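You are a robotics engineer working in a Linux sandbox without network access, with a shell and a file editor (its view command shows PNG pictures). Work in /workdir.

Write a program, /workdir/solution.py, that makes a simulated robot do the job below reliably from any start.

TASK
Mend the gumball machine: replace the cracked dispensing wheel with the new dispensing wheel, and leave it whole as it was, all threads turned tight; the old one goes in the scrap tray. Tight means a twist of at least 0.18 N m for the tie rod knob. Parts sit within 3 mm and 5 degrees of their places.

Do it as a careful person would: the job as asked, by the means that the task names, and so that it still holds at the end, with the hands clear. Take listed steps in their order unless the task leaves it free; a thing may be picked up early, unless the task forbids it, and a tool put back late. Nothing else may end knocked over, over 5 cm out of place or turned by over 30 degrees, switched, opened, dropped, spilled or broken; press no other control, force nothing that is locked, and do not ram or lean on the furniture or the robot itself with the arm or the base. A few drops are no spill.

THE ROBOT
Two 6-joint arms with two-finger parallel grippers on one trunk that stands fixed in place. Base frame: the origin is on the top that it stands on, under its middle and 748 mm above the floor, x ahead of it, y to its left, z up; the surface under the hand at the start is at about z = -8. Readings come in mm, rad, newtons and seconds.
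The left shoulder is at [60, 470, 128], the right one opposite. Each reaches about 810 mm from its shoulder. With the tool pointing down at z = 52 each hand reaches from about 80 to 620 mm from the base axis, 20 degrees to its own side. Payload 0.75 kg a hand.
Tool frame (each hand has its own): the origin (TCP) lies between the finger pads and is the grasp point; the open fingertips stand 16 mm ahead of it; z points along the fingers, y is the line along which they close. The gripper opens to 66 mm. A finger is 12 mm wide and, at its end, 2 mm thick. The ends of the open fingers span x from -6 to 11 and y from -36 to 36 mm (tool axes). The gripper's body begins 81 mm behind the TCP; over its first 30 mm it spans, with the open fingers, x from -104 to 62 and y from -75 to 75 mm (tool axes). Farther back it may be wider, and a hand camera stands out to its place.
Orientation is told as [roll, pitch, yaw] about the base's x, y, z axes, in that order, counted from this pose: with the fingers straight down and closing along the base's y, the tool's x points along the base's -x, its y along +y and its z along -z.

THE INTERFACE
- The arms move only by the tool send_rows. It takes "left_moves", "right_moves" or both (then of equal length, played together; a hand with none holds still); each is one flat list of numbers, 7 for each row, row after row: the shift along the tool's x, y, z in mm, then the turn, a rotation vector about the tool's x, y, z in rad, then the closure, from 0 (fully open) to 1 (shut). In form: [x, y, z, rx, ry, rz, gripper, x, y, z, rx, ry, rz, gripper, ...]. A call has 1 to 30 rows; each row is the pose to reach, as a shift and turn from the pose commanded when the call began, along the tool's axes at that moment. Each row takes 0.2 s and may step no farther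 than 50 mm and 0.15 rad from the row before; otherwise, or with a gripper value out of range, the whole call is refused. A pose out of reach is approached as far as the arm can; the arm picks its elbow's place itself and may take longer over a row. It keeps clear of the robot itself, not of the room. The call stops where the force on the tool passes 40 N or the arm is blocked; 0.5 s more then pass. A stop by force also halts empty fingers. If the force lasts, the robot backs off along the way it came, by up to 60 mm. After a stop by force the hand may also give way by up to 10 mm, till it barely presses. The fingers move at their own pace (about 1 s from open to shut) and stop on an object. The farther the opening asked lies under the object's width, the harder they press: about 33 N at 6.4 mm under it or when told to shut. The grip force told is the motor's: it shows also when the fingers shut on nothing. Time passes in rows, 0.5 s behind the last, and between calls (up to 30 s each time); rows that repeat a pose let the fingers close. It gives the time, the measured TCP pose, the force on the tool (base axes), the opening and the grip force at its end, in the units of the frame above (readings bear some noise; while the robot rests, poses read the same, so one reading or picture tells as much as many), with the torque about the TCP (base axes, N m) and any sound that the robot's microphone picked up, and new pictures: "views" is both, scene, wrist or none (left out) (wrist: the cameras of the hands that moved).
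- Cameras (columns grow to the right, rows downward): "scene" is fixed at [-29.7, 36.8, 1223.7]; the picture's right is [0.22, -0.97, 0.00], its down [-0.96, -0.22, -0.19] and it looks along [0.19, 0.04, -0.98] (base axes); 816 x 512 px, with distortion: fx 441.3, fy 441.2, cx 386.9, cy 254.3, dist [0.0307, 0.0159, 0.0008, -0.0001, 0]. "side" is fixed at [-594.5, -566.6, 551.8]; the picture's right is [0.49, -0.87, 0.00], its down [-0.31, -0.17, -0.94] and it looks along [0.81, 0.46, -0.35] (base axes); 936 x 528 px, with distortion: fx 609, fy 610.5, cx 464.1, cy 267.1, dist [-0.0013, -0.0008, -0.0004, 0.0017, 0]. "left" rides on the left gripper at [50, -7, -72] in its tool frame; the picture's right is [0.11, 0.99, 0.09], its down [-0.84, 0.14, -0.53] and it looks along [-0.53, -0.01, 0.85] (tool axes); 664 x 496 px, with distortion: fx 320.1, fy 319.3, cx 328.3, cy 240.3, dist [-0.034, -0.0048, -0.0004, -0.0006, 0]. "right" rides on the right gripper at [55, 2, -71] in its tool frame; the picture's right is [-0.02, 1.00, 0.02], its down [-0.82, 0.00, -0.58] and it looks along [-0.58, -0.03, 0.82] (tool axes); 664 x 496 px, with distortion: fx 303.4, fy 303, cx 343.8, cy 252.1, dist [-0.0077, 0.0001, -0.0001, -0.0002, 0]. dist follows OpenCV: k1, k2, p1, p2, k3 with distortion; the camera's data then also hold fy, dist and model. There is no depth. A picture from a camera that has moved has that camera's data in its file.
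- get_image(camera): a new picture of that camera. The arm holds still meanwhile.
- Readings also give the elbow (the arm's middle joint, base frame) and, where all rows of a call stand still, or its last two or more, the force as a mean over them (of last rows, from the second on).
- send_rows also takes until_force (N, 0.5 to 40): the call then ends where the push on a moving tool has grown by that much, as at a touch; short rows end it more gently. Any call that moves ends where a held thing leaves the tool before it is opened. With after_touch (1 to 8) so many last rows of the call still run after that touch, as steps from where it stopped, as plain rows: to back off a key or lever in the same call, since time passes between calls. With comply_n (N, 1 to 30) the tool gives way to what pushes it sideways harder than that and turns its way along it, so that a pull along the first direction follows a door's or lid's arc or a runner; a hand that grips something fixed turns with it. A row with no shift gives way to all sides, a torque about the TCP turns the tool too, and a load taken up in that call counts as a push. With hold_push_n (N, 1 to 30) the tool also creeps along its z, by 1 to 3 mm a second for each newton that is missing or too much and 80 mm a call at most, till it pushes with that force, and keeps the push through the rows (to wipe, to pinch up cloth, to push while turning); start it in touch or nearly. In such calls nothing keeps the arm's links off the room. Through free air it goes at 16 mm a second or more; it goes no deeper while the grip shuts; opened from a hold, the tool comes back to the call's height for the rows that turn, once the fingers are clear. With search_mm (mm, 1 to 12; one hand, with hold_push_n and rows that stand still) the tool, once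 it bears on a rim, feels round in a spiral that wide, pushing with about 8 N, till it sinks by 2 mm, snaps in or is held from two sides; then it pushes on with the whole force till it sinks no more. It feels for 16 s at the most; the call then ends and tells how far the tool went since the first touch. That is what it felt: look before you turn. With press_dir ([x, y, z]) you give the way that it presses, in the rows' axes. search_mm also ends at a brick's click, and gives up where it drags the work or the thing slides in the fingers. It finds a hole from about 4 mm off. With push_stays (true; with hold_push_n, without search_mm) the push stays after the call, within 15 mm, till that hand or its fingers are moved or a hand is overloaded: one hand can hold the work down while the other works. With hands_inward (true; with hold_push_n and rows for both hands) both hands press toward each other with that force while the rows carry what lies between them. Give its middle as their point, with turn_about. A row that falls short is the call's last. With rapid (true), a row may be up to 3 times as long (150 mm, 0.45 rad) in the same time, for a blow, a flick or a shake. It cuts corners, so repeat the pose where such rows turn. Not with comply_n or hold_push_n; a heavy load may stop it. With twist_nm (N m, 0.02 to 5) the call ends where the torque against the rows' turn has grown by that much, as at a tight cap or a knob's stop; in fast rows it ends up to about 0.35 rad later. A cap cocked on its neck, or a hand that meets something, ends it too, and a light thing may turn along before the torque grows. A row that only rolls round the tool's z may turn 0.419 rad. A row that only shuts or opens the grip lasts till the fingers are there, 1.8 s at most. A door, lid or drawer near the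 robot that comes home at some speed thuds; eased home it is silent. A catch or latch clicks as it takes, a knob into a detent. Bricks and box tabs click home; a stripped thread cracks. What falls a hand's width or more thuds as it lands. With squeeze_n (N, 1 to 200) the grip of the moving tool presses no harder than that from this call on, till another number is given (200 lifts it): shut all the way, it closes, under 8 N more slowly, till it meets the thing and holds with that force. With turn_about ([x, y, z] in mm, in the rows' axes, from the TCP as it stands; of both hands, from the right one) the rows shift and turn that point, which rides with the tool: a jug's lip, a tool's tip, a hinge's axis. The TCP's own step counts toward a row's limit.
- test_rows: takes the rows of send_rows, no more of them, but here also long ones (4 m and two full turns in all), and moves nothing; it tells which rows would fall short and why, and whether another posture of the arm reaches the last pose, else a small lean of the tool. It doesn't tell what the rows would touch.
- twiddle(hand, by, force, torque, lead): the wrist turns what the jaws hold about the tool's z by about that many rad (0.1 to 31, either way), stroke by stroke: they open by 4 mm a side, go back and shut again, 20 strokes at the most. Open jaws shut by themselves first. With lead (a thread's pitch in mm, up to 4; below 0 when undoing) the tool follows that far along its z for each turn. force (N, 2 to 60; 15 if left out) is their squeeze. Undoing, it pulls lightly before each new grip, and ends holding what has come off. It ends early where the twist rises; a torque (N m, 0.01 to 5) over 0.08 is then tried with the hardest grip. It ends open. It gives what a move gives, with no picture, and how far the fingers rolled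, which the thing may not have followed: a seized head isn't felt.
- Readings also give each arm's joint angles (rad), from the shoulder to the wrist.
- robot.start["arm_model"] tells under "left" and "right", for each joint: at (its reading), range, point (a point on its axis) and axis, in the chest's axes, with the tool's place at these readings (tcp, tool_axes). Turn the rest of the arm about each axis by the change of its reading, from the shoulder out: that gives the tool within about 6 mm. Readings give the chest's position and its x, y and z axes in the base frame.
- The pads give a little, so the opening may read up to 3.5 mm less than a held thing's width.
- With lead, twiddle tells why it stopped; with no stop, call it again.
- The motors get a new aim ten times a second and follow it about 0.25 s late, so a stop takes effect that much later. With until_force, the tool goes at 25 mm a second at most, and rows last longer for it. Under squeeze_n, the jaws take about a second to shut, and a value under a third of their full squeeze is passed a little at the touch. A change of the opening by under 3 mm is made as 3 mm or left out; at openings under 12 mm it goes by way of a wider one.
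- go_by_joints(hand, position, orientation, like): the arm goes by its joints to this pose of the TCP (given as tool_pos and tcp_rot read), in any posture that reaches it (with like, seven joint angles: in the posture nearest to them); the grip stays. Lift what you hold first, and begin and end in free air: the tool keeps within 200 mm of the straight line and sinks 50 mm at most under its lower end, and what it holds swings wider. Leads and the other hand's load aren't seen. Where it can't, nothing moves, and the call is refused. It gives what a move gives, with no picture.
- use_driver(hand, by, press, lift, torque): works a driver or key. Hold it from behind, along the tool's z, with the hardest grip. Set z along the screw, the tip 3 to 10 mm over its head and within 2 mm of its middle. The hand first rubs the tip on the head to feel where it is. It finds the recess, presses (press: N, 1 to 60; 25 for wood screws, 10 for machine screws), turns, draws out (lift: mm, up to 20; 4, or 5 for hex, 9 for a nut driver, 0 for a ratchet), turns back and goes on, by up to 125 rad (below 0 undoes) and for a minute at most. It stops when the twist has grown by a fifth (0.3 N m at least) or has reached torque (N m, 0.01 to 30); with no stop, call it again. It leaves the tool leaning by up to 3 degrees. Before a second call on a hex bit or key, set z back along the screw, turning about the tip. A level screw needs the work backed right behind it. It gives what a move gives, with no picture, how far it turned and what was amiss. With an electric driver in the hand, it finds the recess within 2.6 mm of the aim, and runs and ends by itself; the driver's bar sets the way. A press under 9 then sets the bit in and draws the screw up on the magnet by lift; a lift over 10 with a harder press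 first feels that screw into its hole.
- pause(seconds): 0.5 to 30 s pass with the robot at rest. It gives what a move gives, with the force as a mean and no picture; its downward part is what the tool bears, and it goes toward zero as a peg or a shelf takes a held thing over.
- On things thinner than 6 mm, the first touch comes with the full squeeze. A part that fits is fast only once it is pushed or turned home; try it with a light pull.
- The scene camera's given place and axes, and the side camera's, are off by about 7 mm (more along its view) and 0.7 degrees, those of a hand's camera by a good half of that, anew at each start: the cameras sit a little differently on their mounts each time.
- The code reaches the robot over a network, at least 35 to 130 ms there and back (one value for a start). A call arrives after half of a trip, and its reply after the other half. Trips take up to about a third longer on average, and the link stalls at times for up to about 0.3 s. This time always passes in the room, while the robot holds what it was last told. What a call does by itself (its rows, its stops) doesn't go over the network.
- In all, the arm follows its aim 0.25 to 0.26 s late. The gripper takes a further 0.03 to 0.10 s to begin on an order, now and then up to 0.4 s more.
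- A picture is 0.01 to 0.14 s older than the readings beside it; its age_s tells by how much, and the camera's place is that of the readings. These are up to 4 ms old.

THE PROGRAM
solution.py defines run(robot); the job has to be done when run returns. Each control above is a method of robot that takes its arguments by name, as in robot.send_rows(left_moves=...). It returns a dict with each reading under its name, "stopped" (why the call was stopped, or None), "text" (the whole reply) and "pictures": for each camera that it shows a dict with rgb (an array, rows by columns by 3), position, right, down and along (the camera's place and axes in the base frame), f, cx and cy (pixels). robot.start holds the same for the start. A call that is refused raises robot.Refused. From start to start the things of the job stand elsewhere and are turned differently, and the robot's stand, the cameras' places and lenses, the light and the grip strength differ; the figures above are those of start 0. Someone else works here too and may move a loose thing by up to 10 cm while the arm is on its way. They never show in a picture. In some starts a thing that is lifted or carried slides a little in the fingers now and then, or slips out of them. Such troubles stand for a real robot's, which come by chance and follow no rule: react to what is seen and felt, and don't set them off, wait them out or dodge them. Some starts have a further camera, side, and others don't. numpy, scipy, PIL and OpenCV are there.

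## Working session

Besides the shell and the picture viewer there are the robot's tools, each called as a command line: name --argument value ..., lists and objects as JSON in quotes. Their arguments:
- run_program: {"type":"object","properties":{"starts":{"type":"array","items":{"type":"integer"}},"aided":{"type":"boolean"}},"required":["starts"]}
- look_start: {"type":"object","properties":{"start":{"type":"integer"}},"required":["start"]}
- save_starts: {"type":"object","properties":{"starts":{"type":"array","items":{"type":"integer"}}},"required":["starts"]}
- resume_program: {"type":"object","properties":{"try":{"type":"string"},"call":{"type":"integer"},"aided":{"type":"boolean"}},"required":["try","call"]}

Start 0 reads:
clock: 0.0
left_tool_pos: [299.9, 469.4, 323.4]
left_tcp_rot: [0.003, 0.018, 0.002]
left_ft_force: [-0.5, 0.4, -0.4]
left_torque: [-0.01, 0.02, -0.03]
left_finger_gap: 65.9
left_grasp_force: 0.1
left_joint angles: [0.005, -0.333, 0.0, 1.592, -0.003, 1.901, 0.005]
left_elbow: [18.1, 470.1, 431.1]
right_tool_pos: [279.9, -372.9, 370.9]
right_tcp_rot: [-0.007, 0.014, 0.0]
right_ft_force: [0.4, 0.3, -0.2]
right_torque: [-0.03, 0.03, -0.01]
right_finger_gap: 65.9
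right_grasp_force: 0.1
right_joint angles: [0.417, -0.272, 0.0, 1.367, -0.002, 2.063, 0.415]
right_elbow: [39.0, -479.0, 432.9]
chest position: [0.0, -0.0, 127.9]
chest axes: [[1.0, 0.0003, 0.0], [-0.0003, 1.0, 0.0], [0.0, 0.0, 1.0]]
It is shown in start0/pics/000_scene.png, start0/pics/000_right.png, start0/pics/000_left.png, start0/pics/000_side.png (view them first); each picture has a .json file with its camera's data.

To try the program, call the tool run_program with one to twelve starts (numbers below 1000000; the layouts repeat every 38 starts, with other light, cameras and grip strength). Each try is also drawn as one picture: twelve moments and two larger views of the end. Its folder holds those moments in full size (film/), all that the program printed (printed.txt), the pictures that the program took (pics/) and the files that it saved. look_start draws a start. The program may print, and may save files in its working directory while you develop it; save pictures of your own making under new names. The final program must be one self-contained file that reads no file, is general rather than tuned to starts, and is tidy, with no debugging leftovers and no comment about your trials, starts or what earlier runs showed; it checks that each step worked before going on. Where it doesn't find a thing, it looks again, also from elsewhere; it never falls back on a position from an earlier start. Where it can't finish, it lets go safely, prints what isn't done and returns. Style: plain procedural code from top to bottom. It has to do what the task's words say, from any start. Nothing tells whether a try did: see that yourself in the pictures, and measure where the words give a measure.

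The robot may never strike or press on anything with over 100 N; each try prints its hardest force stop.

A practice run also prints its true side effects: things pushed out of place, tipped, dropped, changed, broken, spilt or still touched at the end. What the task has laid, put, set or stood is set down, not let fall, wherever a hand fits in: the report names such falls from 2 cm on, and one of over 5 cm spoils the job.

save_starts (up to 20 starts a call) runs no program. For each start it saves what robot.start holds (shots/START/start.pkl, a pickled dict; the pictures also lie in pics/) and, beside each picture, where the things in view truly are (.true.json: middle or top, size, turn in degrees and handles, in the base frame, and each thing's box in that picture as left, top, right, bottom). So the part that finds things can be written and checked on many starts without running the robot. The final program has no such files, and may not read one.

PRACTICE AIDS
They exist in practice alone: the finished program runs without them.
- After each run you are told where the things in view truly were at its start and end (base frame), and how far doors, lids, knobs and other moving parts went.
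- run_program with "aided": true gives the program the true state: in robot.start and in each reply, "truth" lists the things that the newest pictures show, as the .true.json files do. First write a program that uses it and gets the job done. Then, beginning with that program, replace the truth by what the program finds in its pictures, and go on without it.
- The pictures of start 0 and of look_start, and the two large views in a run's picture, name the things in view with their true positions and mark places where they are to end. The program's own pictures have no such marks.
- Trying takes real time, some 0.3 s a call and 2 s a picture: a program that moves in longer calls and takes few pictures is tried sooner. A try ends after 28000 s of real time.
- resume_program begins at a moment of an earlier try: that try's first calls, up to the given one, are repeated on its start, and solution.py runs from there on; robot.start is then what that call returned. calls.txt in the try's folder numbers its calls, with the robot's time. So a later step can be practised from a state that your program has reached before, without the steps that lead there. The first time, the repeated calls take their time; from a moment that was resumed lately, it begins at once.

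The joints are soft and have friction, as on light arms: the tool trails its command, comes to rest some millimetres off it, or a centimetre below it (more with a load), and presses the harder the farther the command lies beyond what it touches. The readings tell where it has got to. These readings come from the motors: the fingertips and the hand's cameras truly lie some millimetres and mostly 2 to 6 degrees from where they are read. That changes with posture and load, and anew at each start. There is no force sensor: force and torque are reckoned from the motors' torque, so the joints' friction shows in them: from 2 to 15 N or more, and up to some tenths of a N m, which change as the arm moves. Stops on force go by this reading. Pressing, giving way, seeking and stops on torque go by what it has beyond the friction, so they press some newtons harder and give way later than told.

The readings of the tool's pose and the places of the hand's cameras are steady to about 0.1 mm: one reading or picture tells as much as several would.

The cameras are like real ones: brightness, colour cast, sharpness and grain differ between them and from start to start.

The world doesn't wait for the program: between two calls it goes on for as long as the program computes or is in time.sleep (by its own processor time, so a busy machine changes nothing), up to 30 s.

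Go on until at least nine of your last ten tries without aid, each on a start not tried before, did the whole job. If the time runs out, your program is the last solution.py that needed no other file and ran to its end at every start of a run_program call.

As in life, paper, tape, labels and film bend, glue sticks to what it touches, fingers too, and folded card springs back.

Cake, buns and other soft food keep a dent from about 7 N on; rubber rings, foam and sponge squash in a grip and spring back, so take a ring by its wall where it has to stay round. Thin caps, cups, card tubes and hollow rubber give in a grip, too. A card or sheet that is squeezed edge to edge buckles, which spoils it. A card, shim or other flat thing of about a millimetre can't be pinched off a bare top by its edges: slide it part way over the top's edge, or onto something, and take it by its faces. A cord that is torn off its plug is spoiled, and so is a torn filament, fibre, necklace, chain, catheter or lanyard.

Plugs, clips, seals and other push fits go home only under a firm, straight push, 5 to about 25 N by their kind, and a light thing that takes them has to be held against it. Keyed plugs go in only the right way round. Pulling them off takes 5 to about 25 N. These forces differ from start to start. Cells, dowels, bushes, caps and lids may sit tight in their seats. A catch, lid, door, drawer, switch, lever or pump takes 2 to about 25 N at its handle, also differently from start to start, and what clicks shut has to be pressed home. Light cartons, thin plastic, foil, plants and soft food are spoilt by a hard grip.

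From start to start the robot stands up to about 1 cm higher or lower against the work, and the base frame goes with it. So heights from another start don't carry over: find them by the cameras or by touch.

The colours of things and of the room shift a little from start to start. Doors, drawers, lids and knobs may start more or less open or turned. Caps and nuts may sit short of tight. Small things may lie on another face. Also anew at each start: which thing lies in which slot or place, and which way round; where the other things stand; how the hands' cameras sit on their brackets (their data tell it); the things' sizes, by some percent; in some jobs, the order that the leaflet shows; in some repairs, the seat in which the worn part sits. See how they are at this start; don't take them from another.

```bash
cd /workdir && ls -laR . | head -50 && cat start0/pics/*.json && nproc && free -g && python3 -c "import cv2, scipy, numpy; print(cv2.__version__, scipy.__version__, numpy.__version__)"; pip list 2>/dev/null | head -50
```

```text
.:
total 16
drwxr-xr-x  4 agent agent 4096 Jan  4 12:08 .
drwxr-xr-x 22 root  root  4096 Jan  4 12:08 ..
drwxr-xr-x  2 agent agent 4096 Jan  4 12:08 pics
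drwxr-xr-x  3 agent agent 4096 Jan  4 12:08 start0

./pics:
total 8
drwxr-xr-x 2 agent agent 4096 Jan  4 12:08 .
drwxr-xr-x 4 agent agent 4096 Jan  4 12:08 ..

./start0:
total 12
drwxr-xr-x 3 agent agent 4096 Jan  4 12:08 .
drwxr-xr-x 4 agent agent 4096 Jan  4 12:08 ..
drwxr-xr-x 2 agent agent 4096 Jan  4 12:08 pics

./start0/pics:
total 1808
drwxr-xr-x 2 agent agent   4096 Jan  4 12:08 .
drwxr-xr-x 3 agent agent   4096 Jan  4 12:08 ..
-rw-r--r-- 1 agent agent    277 Jan  1  1970 000_left.json
-rw-r--r-- 1 agent agent 353194 Jan  1  1970 000_left.png
-rw-r--r-- 1 agent agent    275 Jan  1  1970 000_right.json
-rw-r--r-- 1 agent agent 428268 Jan  1  1970 000_right.png
-rw-r--r-- 1 agent agent    273 Jan  1  1970 000_scene.json
-rw-r--r-- 1 agent agent 506850 Jan  1  1970 000_scene.png
-rw-r--r-- 1 agent agent    275 Jan  1  1970 000_side.json
-rw-r--r-- 1 agent agent 528796 Jan  1  1970 000_side.png
{"position": [251.1, 462.2, 396.8], "right": [-0.1194, 0.9894, -0.0821], "down": [0.8474, 0.1447, 0.5109], "along": [0.5174, -0.0085, -0.8557], "f": 320.1, "cx": 328.3, "cy": 240.3, "fy": 319.3, "dist": [-0.034, -0.0048, -0.0004, -0.0006, 0], "model": "radial", "age_s": 0.033}{"position": [224.8, -369.3, 441.5], "right": [0.0144, 0.9994, -0.0325], "down": [0.8246, 0.0065, 0.5657], "along": [0.5655, -0.035, -0.824], "f": 303.4, "cx": 343.8, "cy": 252.1, "fy": 303.0, "dist": [-0.0077, 0.0001, -0.0001, -0.0002, 0], "model": "radial", "age_s": 0.037}{"position": [-29.7, 36.8, 1223.7], "right": [0.2234, -0.9747, 0.0], "down": [-0.9565, -0.2192, -0.1922], "along": [0.1874, 0.0429, -0.9814], "f": 441.3, "cx": 386.9, "cy": 254.3, "fy": 441.2, "dist": [0.0307, 0.0159, 0.0008, -0.0001, 0], "model": "radial", "age_s": 0.042}{"position": [-594.5, -566.6, 551.8], "right": [0.495, -0.8689,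 0.0], "down": [-0.3054, -0.174, -0.9362], "along": [0.8135, 0.4634, -0.3515], "f": 609.0, "cx": 464.1, "cy": 267.1, "fy": 610.5, "dist": [-0.0013, -0.0008, -0.0004, 0.0017, 0], "model": "radial", "age_s": 0.055}2
               total        used        free      shared  buff/cache   available
Mem:               3           0           3           0           0           3
Swap:              0           0           0
4.12.0 1.16.1 2.3.5
```

View /workdir/start0/pics/000_scene.png

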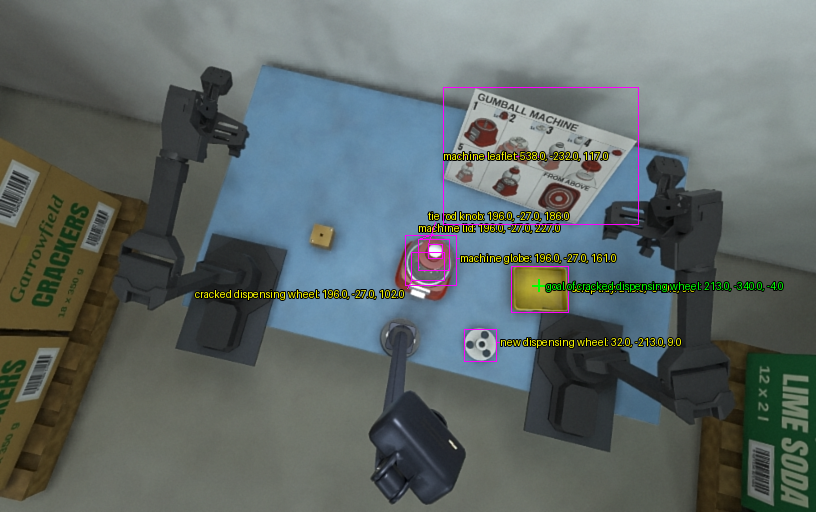

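View /workdir/start0/pics/000_right.png

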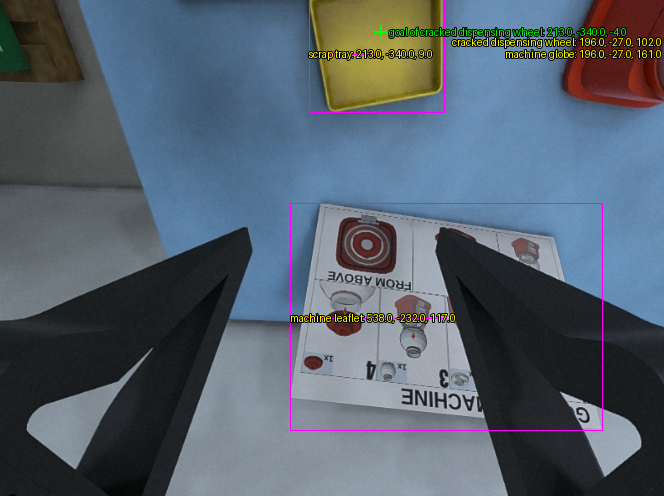

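View /workdir/start0/pics/000_left.png

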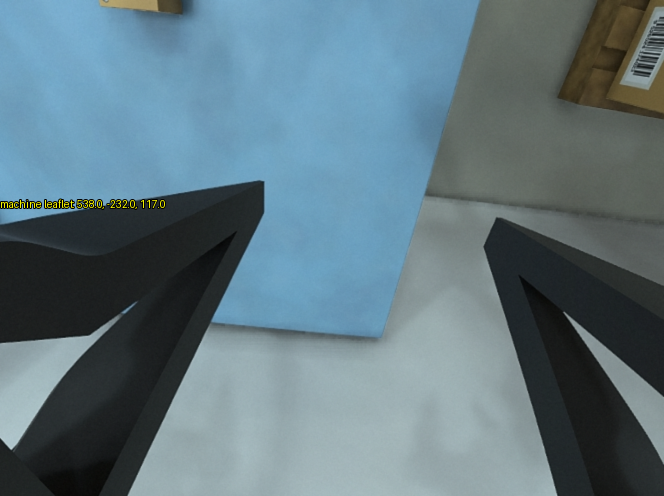

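View /workdir/start0/pics/000_side.png

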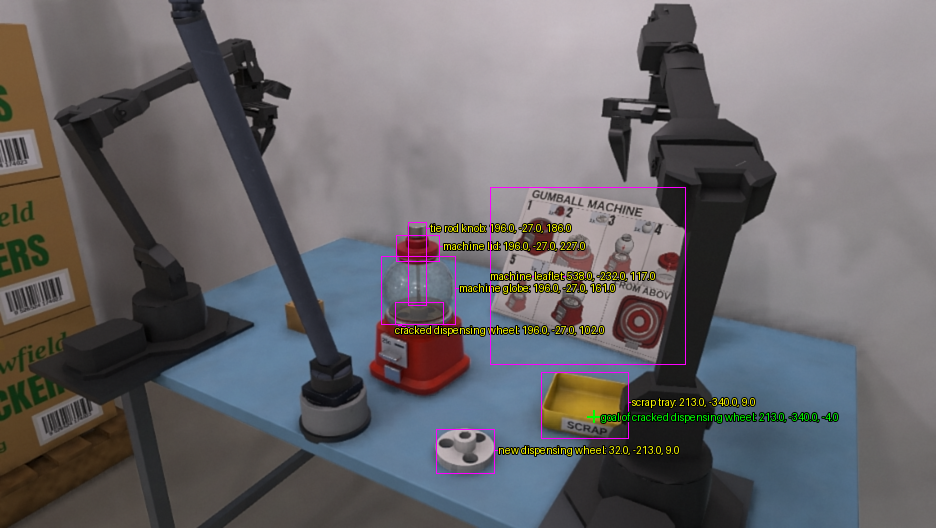

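save_starts --starts '[0,1,2,3,4,5,6,7,8,9,10,11,12,13,14,15,16,17,18,19]'

```text
shots/0: start.pkl, pics/000_scene.true.json, pics/000_right.true.json, pics/000_left.true.json, pics/000_side.true.json
shots/1: start.pkl, pics/000_scene.true.json, pics/000_right.true.json, pics/000_left.true.json, pics/000_side.true.json
shots/2: start.pkl, pics/000_scene.true.json, pics/000_right.true.json, pics/000_left.true.json, pics/000_side.true.json
shots/3: start.pkl, pics/000_scene.true.json, pics/000_right.true.json, pics/000_left.true.json, pics/000_side.true.json
shots/4: start.pkl, pics/000_scene.true.json, pics/000_right.true.json, pics/000_left.true.json, pics/000_side.true.json
shots/5: start.pkl, pics/000_scene.true.json, pics/000_right.true.json, pics/000_left.true.json, pics/000_side.true.json
shots/6: start.pkl, pics/000_scene.true.json, pics/000_right.true.json, pics/000_left.true.json, pics/000_side.true.json
shots/7: start.pkl, pics/000_scene.true.json, pics/000_right.true.json, pics/000_left.true.json, pics/000_side.true.json
shots/8: start.pkl, pics/000_scene.true.json, pics/000_right.true.json, pics/000_left.true.json, pics/000_side.true.json
shots/9: start.pkl, pics/000_scene.true.json, pics/000_right.true.json, pics/000_left.true.json, pics/000_side.true.json
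shots/10: start.pkl, pics/000_scene.true.json, pics/000_right.true.json, pics/000_left.true.json, pics/000_side.true.json
shots/11: start.pkl, pics/000_scene.true.json, pics/000_right.true.json, pics/000_left.true.json, pics/000_side.true.json
shots/12: start.pkl, pics/000_scene.true.json, pics/000_right.true.json, pics/000_left.true.json, pics/000_side.true.json
shots/13: start.pkl, pics/000_scene.true.json, pics/000_right.true.json, pics/000_left.true.json, pics/000_side.true.json
shots/14: start.pkl, pics/000_scene.true.json, pics/000_right.true.json, pics/000_left.true.json, pics/000_side.true.json
shots/15: start.pkl, pics/000_scene.true.json, pics/000_right.true.json, pics/000_left.true.json, pics/000_side.true.json
shots/16: start.pkl, pics/000_scene.true.json, pics/000_right.true.json, pics/000_left.true.json, pics/000_side.true.json
shots/17: start.pkl, pics/000_scene.true.json, pics/000_right.true.json, pics/000_left.true.json, pics/000_side.true.json
shots/18: start.pkl, pics/000_scene.true.json, pics/000_right.true.json, pics/000_left.true.json, pics/000_side.true.json
shots/19: start.pkl, pics/000_scene.true.json, pics/000_right.true.json, pics/000_left.true.json, pics/000_side.true.json
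```

save_starts --starts '[20,21,22,23,24,25,26,27,28,29,30,31,32,33,34,35,36,37,38,39]'

```text
shots/20: start.pkl, pics/000_scene.true.json, pics/000_right.true.json, pics/000_left.true.json, pics/000_side.true.json
shots/21: start.pkl, pics/000_scene.true.json, pics/000_right.true.json, pics/000_left.true.json, pics/000_side.true.json
shots/22: start.pkl, pics/000_scene.true.json, pics/000_right.true.json, pics/000_left.true.json, pics/000_side.true.json
shots/23: start.pkl, pics/000_scene.true.json, pics/000_right.true.json, pics/000_left.true.json, pics/000_side.true.json
shots/24: start.pkl, pics/000_scene.true.json, pics/000_right.true.json, pics/000_left.true.json, pics/000_side.true.json
shots/25: start.pkl, pics/000_scene.true.json, pics/000_right.true.json, pics/000_left.true.json, pics/000_side.true.json
shots/26: start.pkl, pics/000_scene.true.json, pics/000_right.true.json, pics/000_left.true.json, pics/000_side.true.json
shots/27: start.pkl, pics/000_scene.true.json, pics/000_right.true.json, pics/000_left.true.json, pics/000_side.true.json
shots/28: start.pkl, pics/000_scene.true.json, pics/000_right.true.json, pics/000_left.true.json, pics/000_side.true.json
shots/29: start.pkl, pics/000_scene.true.json, pics/000_right.true.json, pics/000_left.true.json, pics/000_side.true.json
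shots/30: start.pkl, pics/000_scene.true.json, pics/000_right.true.json, pics/000_left.true.json, pics/000_side.true.json
shots/31: start.pkl, pics/000_scene.true.json, pics/000_right.true.json, pics/000_left.true.json, pics/000_side.true.json
shots/32: start.pkl, pics/000_scene.true.json, pics/000_right.true.json, pics/000_left.true.json, pics/000_side.true.json
shots/33: start.pkl, pics/000_scene.true.json, pics/000_right.true.json, pics/000_left.true.json, pics/000_side.true.json
shots/34: start.pkl, pics/000_scene.true.json, pics/000_right.true.json, pics/000_left.true.json, pics/000_side.true.json
shots/35: start.pkl, pics/000_scene.true.json, pics/000_right.true.json, pics/000_left.true.json, pics/000_side.true.json
shots/36: start.pkl, pics/000_scene.true.json, pics/000_right.true.json, pics/000_left.true.json, pics/000_side.true.json
shots/37: start.pkl, pics/000_scene.true.json, pics/000_right.true.json, pics/000_left.true.json, pics/000_side.true.json
shots/38: start.pkl, pics/000_scene.true.json, pics/000_right.true.json, pics/000_left.true.json, pics/000_side.true.json
shots/39: start.pkl, pics/000_scene.true.json, pics/000_right.true.json, pics/000_left.true.json, pics/000_side.true.json
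```

```bash
cd /workdir && ls shots/0 shots/0/pics && cat shots/0/pics/000_scene.true.json && echo && cat shots/0/pics/000_side.true.json && python3 -c "
import pickle
d=pickle.load(open('shots/0/start.pkl','rb'))
for k,v in d.items():
    if k=='pictures':
        for c,p in v.items(): print(c,{a:(b if a!='rgb' else b.shape) for a,b in p.items()})
    else: print(k,':',v)
"; python3 -m pip list 2>/dev/null | head -50; which gcc g++ cc; python3 --version
```

```text
shots/0:
pics
start.pkl

shots/0/pics:
000_left.json
000_left.png
000_left.true.json
000_right.json
000_right.png
000_right.true.json
000_scene.json
000_scene.png
000_scene.true.json
000_side.json
000_side.png
000_side.true.json
{"time_s": 0.0, "things": [{"name": "new dispensing wheel", "centre": [32.0, -213.0, 9.0], "size": [83.0, 83.0, 32.0], "yaw": -104.0, "tilt": 0, "foot_top_z": [-8.0, 25.0], "box": [464, 329, 496, 361]}, {"name": "machine globe", "centre": [196.0, -27.0, 161.0], "size": [126.0, 122.0, 121.0], "yaw": -96.0, "tilt": 0, "foot_top_z": [101.0, 222.0], "box": [405, 235, 456, 285]}, {"name": "machine lid", "centre": [196.0, -27.0, 227.0], "size": [71.0, 71.0, 28.0], "yaw": -96.0, "tilt": 0, "foot_top_z": [213.0, 241.0], "box": [418, 239, 449, 270]}, {"name": "tie rod knob", "centre": [196.0, -27.0, 186.0], "size": [31.0, 31.0, 154.0], "yaw": -96.0, "tilt": 0, "foot_top_z": [109.0, 263.0], "box": [428, 244, 442, 258]}, {"name": "cracked dispensing wheel", "centre": [196.0, -27.0, 102.0], "size": [83.0, 83.0, 32.0], "yaw": -96.0, "tilt": 0, "foot_top_z": [85.0, 118.0], "box": [411, 252, 444, 280]}, {"name": "gum scrap", "top": [213.0, -340.0, -4.0], "size": [137.0, 113.0], "yaw": -79.0}, {"name": "scrap tray", "centre": [213.0, -340.0, 9.0], "size": [142.0, 119.0, 34.0], "yaw": -79.0, "tilt":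 0, "foot_top_z": [-8.0, 26.0], "box": [511, 266, 568, 312]}, {"name": "machine leaflet", "centre": [538.0, -232.0, 117.0], "size": [396.0, 182.0, 250.0], "yaw": -98.0, "tilt": 0, "foot_top_z": [-8.0, 243.0], "box": [443, 87, 638, 224]}]}
{"time_s": 0.0, "things": [{"name": "new dispensing wheel", "centre": [32.0, -213.0, 9.0], "size": [83.0, 83.0, 32.0], "yaw": -104.0, "tilt": 0, "foot_top_z": [-8.0, 25.0], "box": [436, 429, 494, 473]}, {"name": "machine globe", "centre": [196.0, -27.0, 161.0], "size": [126.0, 122.0, 121.0], "yaw": -96.0, "tilt": 0, "foot_top_z": [101.0, 222.0], "box": [381, 256, 455, 324]}, {"name": "machine lid", "centre": [196.0, -27.0, 227.0], "size": [71.0, 71.0, 28.0], "yaw": -96.0, "tilt": 0, "foot_top_z": [213.0, 241.0], "box": [396, 235, 439, 261]}, {"name": "tie rod knob", "centre": [196.0, -27.0, 186.0], "size": [31.0, 31.0, 154.0], "yaw": -96.0, "tilt": 0, "foot_top_z": [109.0, 263.0], "box": [408, 222, 426, 305]}, {"name": "cracked dispensing wheel", "centre": [196.0, -27.0, 102.0], "size": [83.0, 83.0, 32.0], "yaw": -96.0, "tilt": 0, "foot_top_z": [85.0, 118.0], "box": [395, 302, 443, 324]}, {"name": "gum scrap", "top": [213.0, -340.0, -4.0], "size": [137.0, 113.0], "yaw": -79.0}, {"name": "scrap tray", "centre": [213.0, -340.0, 9.0], "size": [142.0, 119.0, 34.0], "yaw": -79.0, "tilt": 0, "foot_top_z": [-8.0, 26.0], "box": [541, 372, 628, 438]}, {"name": "machine leaflet", "centre": [538.0, -232.0, 117.0], "size": [396.0, 182.0, 250.0], "yaw": -98.0, "tilt": 0, "foot_top_z": [-8.0, 243.0], "box": [490, 187, 685, 364]}]}stopped : None
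text : clock: 0.0
left_tool_pos: [299.9, 469.4, 323.4]
left_tcp_rot: [0.003, 0.018, 0.002]
left_ft_force: [-0.5, 0.4, -0.4]
left_torque: [-0.01, 0.02, -0.03]
left_finger_gap: 65.9
left_grasp_force: 0.1
left_joint angles: [0.005, -0.333, 0.0, 1.592, -0.003, 1.901, 0.005]
left_elbow: [18.1, 470.1, 431.1]
right_tool_pos: [279.9, -372.9, 370.9]
right_tcp_rot: [-0.007, 0.014, 0.0]
right_ft_force: [0.4, 0.3, -0.2]
right_torque: [-0.03, 0.03, -0.01]
right_finger_gap: 65.9
right_grasp_force: 0.1
right_joint angles: [0.417, -0.272, 0.0, 1.367, -0.002, 2.063, 0.415]
right_elbow: [39.0, -479.0, 432.9]
chest position: [0.0, -0.0, 127.9]
chest axes: [[1.0, 0.0003, 0.0], [-0.0003, 1.0, 0.0], [0.0, 0.0, 1.0]]
clock : 0.0
left_tool_pos : [299.9, 469.4, 323.4]
left_tcp_rot : [0.003, 0.018, 0.002]
left_ft_force : [-0.5, 0.4, -0.4]
left_torque : [-0.01, 0.02, -0.03]
left_finger_gap : 65.9
left_grasp_force : 0.1
left_joint angles : [0.005, -0.333, 0.0, 1.592, -0.003, 1.901, 0.005]
left_elbow : [18.1, 470.1, 431.1]
right_tool_pos : [279.9, -372.9, 370.9]
right_tcp_rot : [-0.007, 0.014, 0.0]
right_ft_force : [0.4, 0.3, -0.2]
right_torque : [-0.03, 0.03, -0.01]
right_finger_gap : 65.9
right_grasp_force : 0.1
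right_joint angles : [0.417, -0.272, 0.0, 1.367, -0.002, 2.063, 0.415]
right_elbow : [39.0, -479.0, 432.9]
chest position : [0.0, -0.0, 127.9]
chest axes : [[1.0, 0.0003, 0.0], [-0.0003, 1.0, 0.0], [0.0, 0.0, 1.0]]
scene {'position': array([ -29.7,   36.8, 1223.7]), 'right': array([ 0.2234, -0.9747,  0.    ]), 'down': array([-0.9565, -0.2192, -0.1922]), 'along': array([ 0.1874,  0.0429, -0.9814]), 'f': 441.3, 'cx': 386.9, 'cy': 254.3, 'fy': 441.2, 'dist': array([ 0.0307,  0.0159,  0.0008, -0.0001,  0.    ]), 'model': 'radial', 'age_s': 0.042, 'rgb': (512, 816, 3)}
right {'position': array([ 224.8, -369.3,  441.5]), 'right': array([ 0.0144,  0.9994, -0.0325]), 'down': array([0.8246, 0.0065, 0.5657]), 'along': array([ 0.5655, -0.035 , -0.824 ]), 'f': 303.4, 'cx': 343.8, 'cy': 252.1, 'fy': 303.0, 'dist': array([-0.0077,  0.0001, -0.0001, -0.0002,  0.    ]), 'model': 'radial', 'age_s': 0.037, 'rgb': (496, 664, 3)}
left {'position': array([251.1, 462.2, 396.8]), 'right': array([-0.1194,  0.9894, -0.0821]), 'down': array([0.8474, 0.1447, 0.5109]), 'along': array([ 0.5174, -0.0085, -0.8557]), 'f': 320.1, 'cx': 328.3, 'cy': 240.3, 'fy': 319.3, 'dist': array([-0.034 , -0.0048, -0.0004, -0.0006,  0.    ]), 'model': 'radial', 'age_s': 0.033, 'rgb': (496, 664, 3)}
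side {'position': array([-594.5, -566.6,  551.8]), 'right': array([ 0.495 , -0.8689,  0.    ]), 'down': array([-0.3054, -0.174 , -0.9362]), 'along': array([ 0.8135,  0.4634, -0.3515]), 'f': 609.0, 'cx': 464.1, 'cy': 267.1, 'fy': 610.5, 'dist': array([-0.0013, -0.0008, -0.0004,  0.0017,  0.    ]), 'model': 'radial', 'age_s': 0.055, 'rgb': (528, 936, 3)}
arm_model : {'left': {'at': [0.00576, -0.33318, 0.00017, 1.59157, -0.00332, 1.90119, 0.00454], 'range': [[-3.05433, 3.05433], [-1.81514, 1.22173], [0.0, 0.0], [0.03491, 3.10669], [-3.05433, 3.05433], [-1.8326, 2.19911], [-3.05433, 3.05433]], 'point': [[60.0, 470.0, -48.0], [60.0, 470.0, 0.0], [60.0, 470.0, 0.0], [18.1, 470.2, 303.0], [208.4, 469.1, 364.5], [303.6, 468.6, 395.2], [301.7, 468.9, 290.5]], 'axis': [[0.0, 0.0, -1.0], [0.0058, 1.0, 0.0], [0.0, 0.0, 0.0], [0.0058, 1.0, 0.0], [-0.9516, 0.0055, -0.3074], [0.0047, 1.0, 0.0032], [0.018, -0.0033, 0.9998]], 'slides': [False, False, False, False, False, False, False], 'tcp': [300.1, 469.2, 195.5], 'tool_axes': [[-0.9999, -0.0007, 0.0172], [-0.0007, 1.0, 0.0033], [-0.0172, 0.0033, -0.9998]]}, 'right': {'at': [0.41678, -0.27227, 0.0, 1.36659, -0.00105, 2.06368, 0.41574], 'range': [[-3.05433, 3.05433], [-1.81514, 1.22173], [0.0, 0.0], [0.03491, 3.10669], [-3.05433, 3.05433], [-1.8326, 2.19911], [-3.05433, 3.05433]], 'point': [[60.0, -470.0, -48.0], [60.0, -470.0, 0.0], [60.0, -470.0, 0.0], [38.7, -479.4, 305.0], [201.2, -407.5, 396.7], [282.4, -371.5, 442.6], [280.9, -372.3, 337.9]], 'axis': [[0.0, 0.0, 1.0], [-0.4048, 0.9144, 0.0], [0.0, 0.0, 0.0], [-0.4048, 0.9144, 0.0], [0.8126, 0.3597, 0.4586], [-0.4043, 0.9146, -0.0009], [-0.0147, -0.0075, -0.9999]], 'slides': [False, False, False, False, False, False, False], 'tcp': [279.6, -373.0, 242.9], 'tool_axes': [[-0.9999, 0.0003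, 0.0139], [0.0002, 1.0, -0.0075], [-0.0139, -0.0075, -0.9999]]}}
Python 3.13.15which: no gcc in (/usr/local/sbin:/usr/local/bin:/usr/sbin:/usr/bin:/sbin:/bin)
which: no g++ in (/usr/local/sbin:/usr/local/bin:/usr/sbin:/usr/bin:/sbin:/bin)
which: no cc in (/usr/local/sbin:/usr/local/bin:/usr/sbin:/usr/bin:/sbin:/bin)
```

```bash
cd /workdir && cat > summ.py <<'E'
import json,glob,pickle
for s in range(40):
    th={}
    for f in glob.glob(f'shots/{s}/pics/*.true.json'):
        for t in json.load(open(f))['things']: th[t['name']]=t
    d=pickle.load(open(f'shots/{s}/start.pkl','rb'))
    print(s, list(d['pictures']), d['pictures']['scene']['position'], d['left_tool_pos'], d['right_tool_pos'])
    for n,t in th.items():
        print('    ',n,t.get('centre',t.get('top')),t['size'],t['yaw'],t.get('tilt'),t.get('foot_top_z'))
E
python3 summ.py > summ.txt; head -100 summ.txt; python3 -c "
from PIL import Image
for k in range(0,40,6):
    W=Image.new('RGB',(816*2,512*3))
    for i in range(6):
        if k+i<40: W.paste(Image.open(f'shots/{k+i}/pics/000_scene.png'),((i%2)*816,(i//2)*512))
    W.save(f'pics/m{k}.png')
"
```

```text
0 ['scene', 'right', 'left', 'side'] [ -29.7   36.8 1223.7] [299.9, 469.4, 323.4] [279.9, -372.9, 370.9]
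     new dispensing wheel [32.0, -213.0, 9.0] [83.0, 83.0, 32.0] -104.0 0 [-8.0, 25.0]
     machine globe [196.0, -27.0, 161.0] [126.0, 122.0, 121.0] -96.0 0 [101.0, 222.0]
     machine lid [196.0, -27.0, 227.0] [71.0, 71.0, 28.0] -96.0 0 [213.0, 241.0]
     tie rod knob [196.0, -27.0, 186.0] [31.0, 31.0, 154.0] -96.0 0 [109.0, 263.0]
     cracked dispensing wheel [196.0, -27.0, 102.0] [83.0, 83.0, 32.0] -96.0 0 [85.0, 118.0]
     gum scrap [213.0, -340.0, -4.0] [137.0, 113.0] -79.0 None None
     scrap tray [213.0, -340.0, 9.0] [142.0, 119.0, 34.0] -79.0 0 [-8.0, 26.0]
     machine leaflet [538.0, -232.0, 117.0] [396.0, 182.0, 250.0] -98.0 0 [-8.0, 243.0]
1 ['scene', 'right', 'left', 'side'] [-106.9   96.2 1223.3] [300.0, 469.8, 332.9] [255.2, -135.7, 339.9]
     new dispensing wheel [-6.0, -199.0, 11.0] [72.0, 71.0, 28.0] 128.0 0 [-3.0, 25.0]
     machine globe [186.0, 39.0, 143.0] [108.0, 106.0, 104.0] -98.0 0 [91.0, 195.0]
     machine lid [186.0, 39.0, 200.0] [61.0, 61.0, 24.0] -98.0 0 [188.0, 212.0]
     tie rod knob [186.0, 39.0, 164.0] [27.0, 27.0, 132.0] -98.0 0 [98.0, 230.0]
     cracked dispensing wheel [186.0, 39.0, 92.0] [72.0, 71.0, 28.0] -98.0 0 [78.0, 106.0]
     gum scrap [231.0, -211.0, 2.0] [134.0, 105.0] -100.0 None None
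     machine leaflet [474.0, -153.0, 139.0] [448.0, 205.0, 283.0] -77.0 0 [-3.0, 280.0]
     scrap tray [231.0, -211.0, 16.0] [139.0, 111.0, 37.0] -100.0 0 [-3.0, 35.0]
     machine body [181.0, 39.0, 53.0] [127.0, 136.0, 112.0] -98.0 0 [-3.0, 109.0]
2 ['scene', 'right', 'left', 'side'] [-134.2   -6.3 1231.6] [300.3, 469.4, 350.9] [304.4, -288.7, 355.6]
     new dispensing wheel [12.0, -236.0, 13.0] [76.0, 76.0, 30.0] -140.0 0 [-2.0, 28.0]
     machine globe [201.0, -22.0, 153.0] [115.0, 112.0, 111.0] -96.0 0 [98.0, 209.0]
     machine lid [201.0, -22.0, 214.0] [65.0, 65.0, 26.0] -96.0 0 [201.0, 227.0]
     tie rod knob [201.0, -22.0, 176.0] [29.0, 29.0, 141.0] -96.0 0 [106.0, 247.0]
     cracked dispensing wheel [201.0, -22.0, 99.0] [76.0, 76.0, 30.0] -96.0 0 [84.0, 114.0]
     gum scrap [254.0, -279.0, 2.0] [139.0, 110.0] -80.0 None None
     scrap tray [254.0, -279.0, 16.0] [145.0, 116.0, 35.0] -80.0 0 [-2.0, 33.0]
     machine leaflet [535.0, -266.0, 121.0] [389.0, 178.0, 246.0] -97.0 0 [-2.0, 244.0]
     machine body [196.0, -21.0, 58.0] [135.0, 145.0, 119.0] -96.0 0 [-2.0, 118.0]
3 ['scene', 'right', 'left', 'side'] [ 317.2 -125.  1177.9] [307.9, 284.6, 347.8] [300.1, -469.5, 324.2]
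     new dispensing wheel [268.0, 180.0, 10.0] [75.0, 74.0, 29.0] -69.0 0 [-5.0, 24.0]
     machine globe [149.0, 10.0, 147.0] [113.0, 110.0, 109.0] 88.0 0 [92.0, 201.0]
     machine lid [149.0, 10.0, 206.0] [64.0, 64.0, 25.0] 88.0 0 [194.0, 219.0]
     tie rod knob [149.0, 10.0, 169.0] [28.0, 28.0, 138.0] 88.0 0 [100.0, 238.0]
     cracked dispensing wheel [149.0, 10.0, 93.0] [75.0, 74.0, 29.0] 88.0 0 [79.0, 108.0]
     gum scrap [105.0, 270.0, -1.0] [139.0, 114.0] 105.0 None None
     scrap tray [105.0, 270.0, 13.0] [145.0, 120.0, 36.0] 105.0 0 [-5.0, 32.0]
     machine body [154.0, 10.0, 54.0] [132.0, 142.0, 117.0] 88.0 0 [-5.0, 112.0]
4 ['scene', 'right', 'left', 'side'] [-327.4 -161.6 1193.4] [299.6, 470.2, 323.3] [262.5, -238.7, 387.7]
     new dispensing wheel [42.0, -194.0, 12.0] [80.0, 80.0, 31.0] 17.0 0 [-4.0, 28.0]
     machine globe [156.0, 1.0, 159.0] [121.0, 118.0, 117.0] -92.0 0 [100.0, 217.0]
     machine lid [156.0, 1.0, 222.0] [68.0, 68.0, 27.0] -92.0 0 [209.0, 236.0]
     tie rod knob [156.0, 1.0, 183.0] [30.0, 30.0, 148.0] -92.0 0 [109.0, 256.0]
     cracked dispensing wheel [155.0, 2.0, 102.0] [80.0, 80.0, 31.0] -92.0 0 [86.0, 117.0]
     gum scrap [196.0, -266.0, 0.0] [152.0, 115.0] -86.0 None None
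     machine leaflet [425.0, -311.0, 132.0] [430.0, 197.0, 272.0] -83.0 0 [-4.0, 268.0]
     scrap tray [196.0, -266.0, 13.0] [159.0, 121.0, 33.0] -86.0 0 [-4.0, 30.0]
     machine body [151.0, 2.0, 59.0] [141.0, 152.0, 125.0] -92.0 0 [-4.0, 121.0]
5 ['scene', 'right', 'left', 'side'] [-236.4 -258.5 1189.2] [300.7, 470.6, 361.3] [259.1, -329.5, 366.7]
     new dispensing wheel [30.0, -311.0, 7.0] [82.0, 82.0, 32.0] -4.0 0 [-9.0, 23.0]
     machine globe [170.0, -22.0, 158.0] [124.0, 121.0, 120.0] -83.0 0 [98.0, 218.0]
     machine lid [170.0, -22.0, 224.0] [70.0, 70.0, 28.0] -83.0 0 [210.0, 238.0]
     tie rod knob [170.0, -22.0, 183.0] [31.0, 31.0, 152.0] -83.0 0 [107.0, 259.0]
     cracked dispensing wheel [170.0, -22.0, 99.0] [82.0, 82.0, 32.0] -83.0 0 [83.0, 115.0]
     gum scrap [229.0, -268.0, -5.0] [149.0, 107.0] -90.0 None None
     machine leaflet [433.0, -250.0, 125.0] [423.0, 194.0, 267.0] -75.0 0 [-9.0, 258.0]
     scrap tray [229.0, -268.0, 8.0] [155.0, 113.0, 34.0] -90.0 0 [-9.0, 25.0]
6 ['scene', 'right', 'left', 'side'] [-340.4 -188.1 1321. ] [273.7, 94.8, 339.1] [270.3, -102.2, 339.7]
     new dispensing wheel [64.0, -194.0, 11.0] [72.0, 72.0, 28.0] -24.0 0 [-3.0, 25.0]
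     machine globe [200.0, 81.0, 143.0] [109.0, 106.0, 105.0] -105.0 0 [90.0, 195.0]
     machine lid [200.0, 81.0, 200.0] [61.0, 61.0, 24.0] -105.0 0 [188.0, 212.0]
     tie rod knob [200.0, 81.0, 164.0] [27.0, 27.0, 133.0] -105.0 0 [98.0, 231.0]
     cracked dispensing wheel [200.0, 81.0, 91.0] [72.0, 72.0, 28.0] -105.0 0 [77.0, 105.0]
     gum scrap [228.0, -187.0, 0.0] [135.0, 114.0] -107.0 None None
     machine body [196.0, 82.0, 53.0] [127.0, 137.0, 112.0] -105.0 0 [-3.0, 109.0]
     machine leaflet [488.0, -89.0, 120.0] [389.0, 179.0, 246.0] -99.0 0 [-3.0, 243.0]
     scrap tray [228.0, -187.0, 13.0] [141.0, 120.0, 32.0] -107.0 0 [-3.0, 29.0]
7 ['scene', 'right', 'left', 'side'] [ -46.9  286.3 1135.5] [300.7, 469.7, 363.1] [300.8, -187.0, 367.3]
     new dispensing wheel [7.0, -165.0, 11.0] [82.0, 81.0, 32.0] -83.0 0 [-5.0, 27.0]
     machine globe [194.0, 49.0, 161.0] [123.0, 120.0, 119.0] -107.0 0 [101.0, 220.0]
     machine lid [194.0, 49.0, 225.0] [70.0, 70.0, 28.0] -107.0 0 [212.0, 239.0]
     tie rod knob [194.0, 49.0, 185.0] [31.0, 31.0, 151.0] -107.0 0 [110.0, 261.0]
     cracked dispensing wheel [194.0, 49.0, 102.0] [82.0, 81.0, 32.0] -107.0 0 [86.0, 118.0]
     gum scrap [182.0, -236.0, -1.0] [134.0, 111.0] -94.0 None None
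     machine leaflet [436.0, -124.0, 124.0] [409.0, 188.0, 258.0] -115.0 0 [-5.0, 253.0]
     scrap tray [182.0, -236.0, 13.0] [140.0, 117.0, 36.0] -94.0 0 [-5.0, 31.0]
     machine body [189.0, 51.0, 59.0] [145.0, 155.0, 128.0] -107.0 0 [-5.0, 122.0]
8 ['scene', 'right', 'left', 'side'] [-112.2 -290.6 1124.3] [300.4, 469.5, 334.3] [282.2, -309.1, 339.6]
     new dispensing wheel [40.0, -273.0, 4.0] [74.0, 73.0, 29.0] -39.0 0 [-10.0, 19.0]
     machine globe [195.0, -23.0, 140.0] [111.0, 109.0, 107.0] -96.0 0 [86.0, 194.0]
     machine lid [195.0, -23.0, 198.0] [63.0, 63.0, 25.0] -96.0 0 [186.0, 211.0]
     tie rod knob [195.0, -23.0, 162.0] [28.0, 28.0, 136.0] -96.0 0 [94.0, 230.0]
     cracked dispensing wheel [195.0, -23.0, 87.0] [74.0, 73.0, 29.0] -96.0 0 [73.0, 101.0]
     gum scrap [236.0, -294.0, -6.0] [137.0, 111.0] -81.0 None None
     machine leaflet [421.0, -151.0, 124.0] [425.0, 195.0, 268.0] -86.0 0 [-10.0, 258.0]
     scrap tray [236.0, -294.0, 9.0] [142.0, 117.0, 38.0] -81.0 0 [-10.0, 28.0]
     machine body [190.0, -22.0, 48.0] [131.0, 140.0, 115.0] -96.0 0 [-10.0, 105.0]
9 ['scene', 'right', 'left', 'side'] [-168.8   32.5 1194.3] [299.8, 469.5, 323.1] [276.4, -221.7, 352.0]
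     new dispensing wheel [85.0, -147.0, 8.0] [77.0, 77.0, 30.0] 84.0 0 [-7.0, 23.0]
     machine globe [202.0, 0.0, 149.0] [116.0, 113.0, 112.0] -87.0 0 [93.0, 205.0]
     machine lid [202.0, 0.0, 210.0] [66.0, 66.0, 26.0] -87.0 0 [197.0, 223.0]
     tie rod knob [202.0, 0.0, 172.0] [29.0, 29.0, 142.0] -87.0 0 [101.0, 244.0]
     cracked dispensing wheel [202.0, 0.0, 94.0] [77.0, 77.0, 30.0] -87.0 0 [79.0, 109.0]
     gum scrap [204.0, -253.0, -3.0] [143.0, 106.0] -101.0 None None
     machine leaflet [422.0, -356.0, 116.0] [391.0, 179.0, 247.0] -108.0 0 [-7.0, 240.0]
     scrap tray [204.0, -253.0, 11.0] [149.0, 111.0, 36.0] -101.0 0 [-7.0, 29.0]
     machine body [197.0, -1.0, 53.0] [136.0, 146.0, 120.0] -87.0 0 [-7.0, 113.0]
10 ['scene', 'right', 'left', 'side'] [ -82.6   43.5 1173.3] [300.7, 470.2, 358.2] [244.2, -340.3, 363.4]
     new dispensing wheel [8.0, -307.0, 5.0] [72.0, 71.0, 28.0] 22.0 0 [-9.0, 19.0]
     machine globe [168.0, -45.0, 136.0] [108.0, 105.0, 104.0] -106.0 0 [84.0, 188.0]
```

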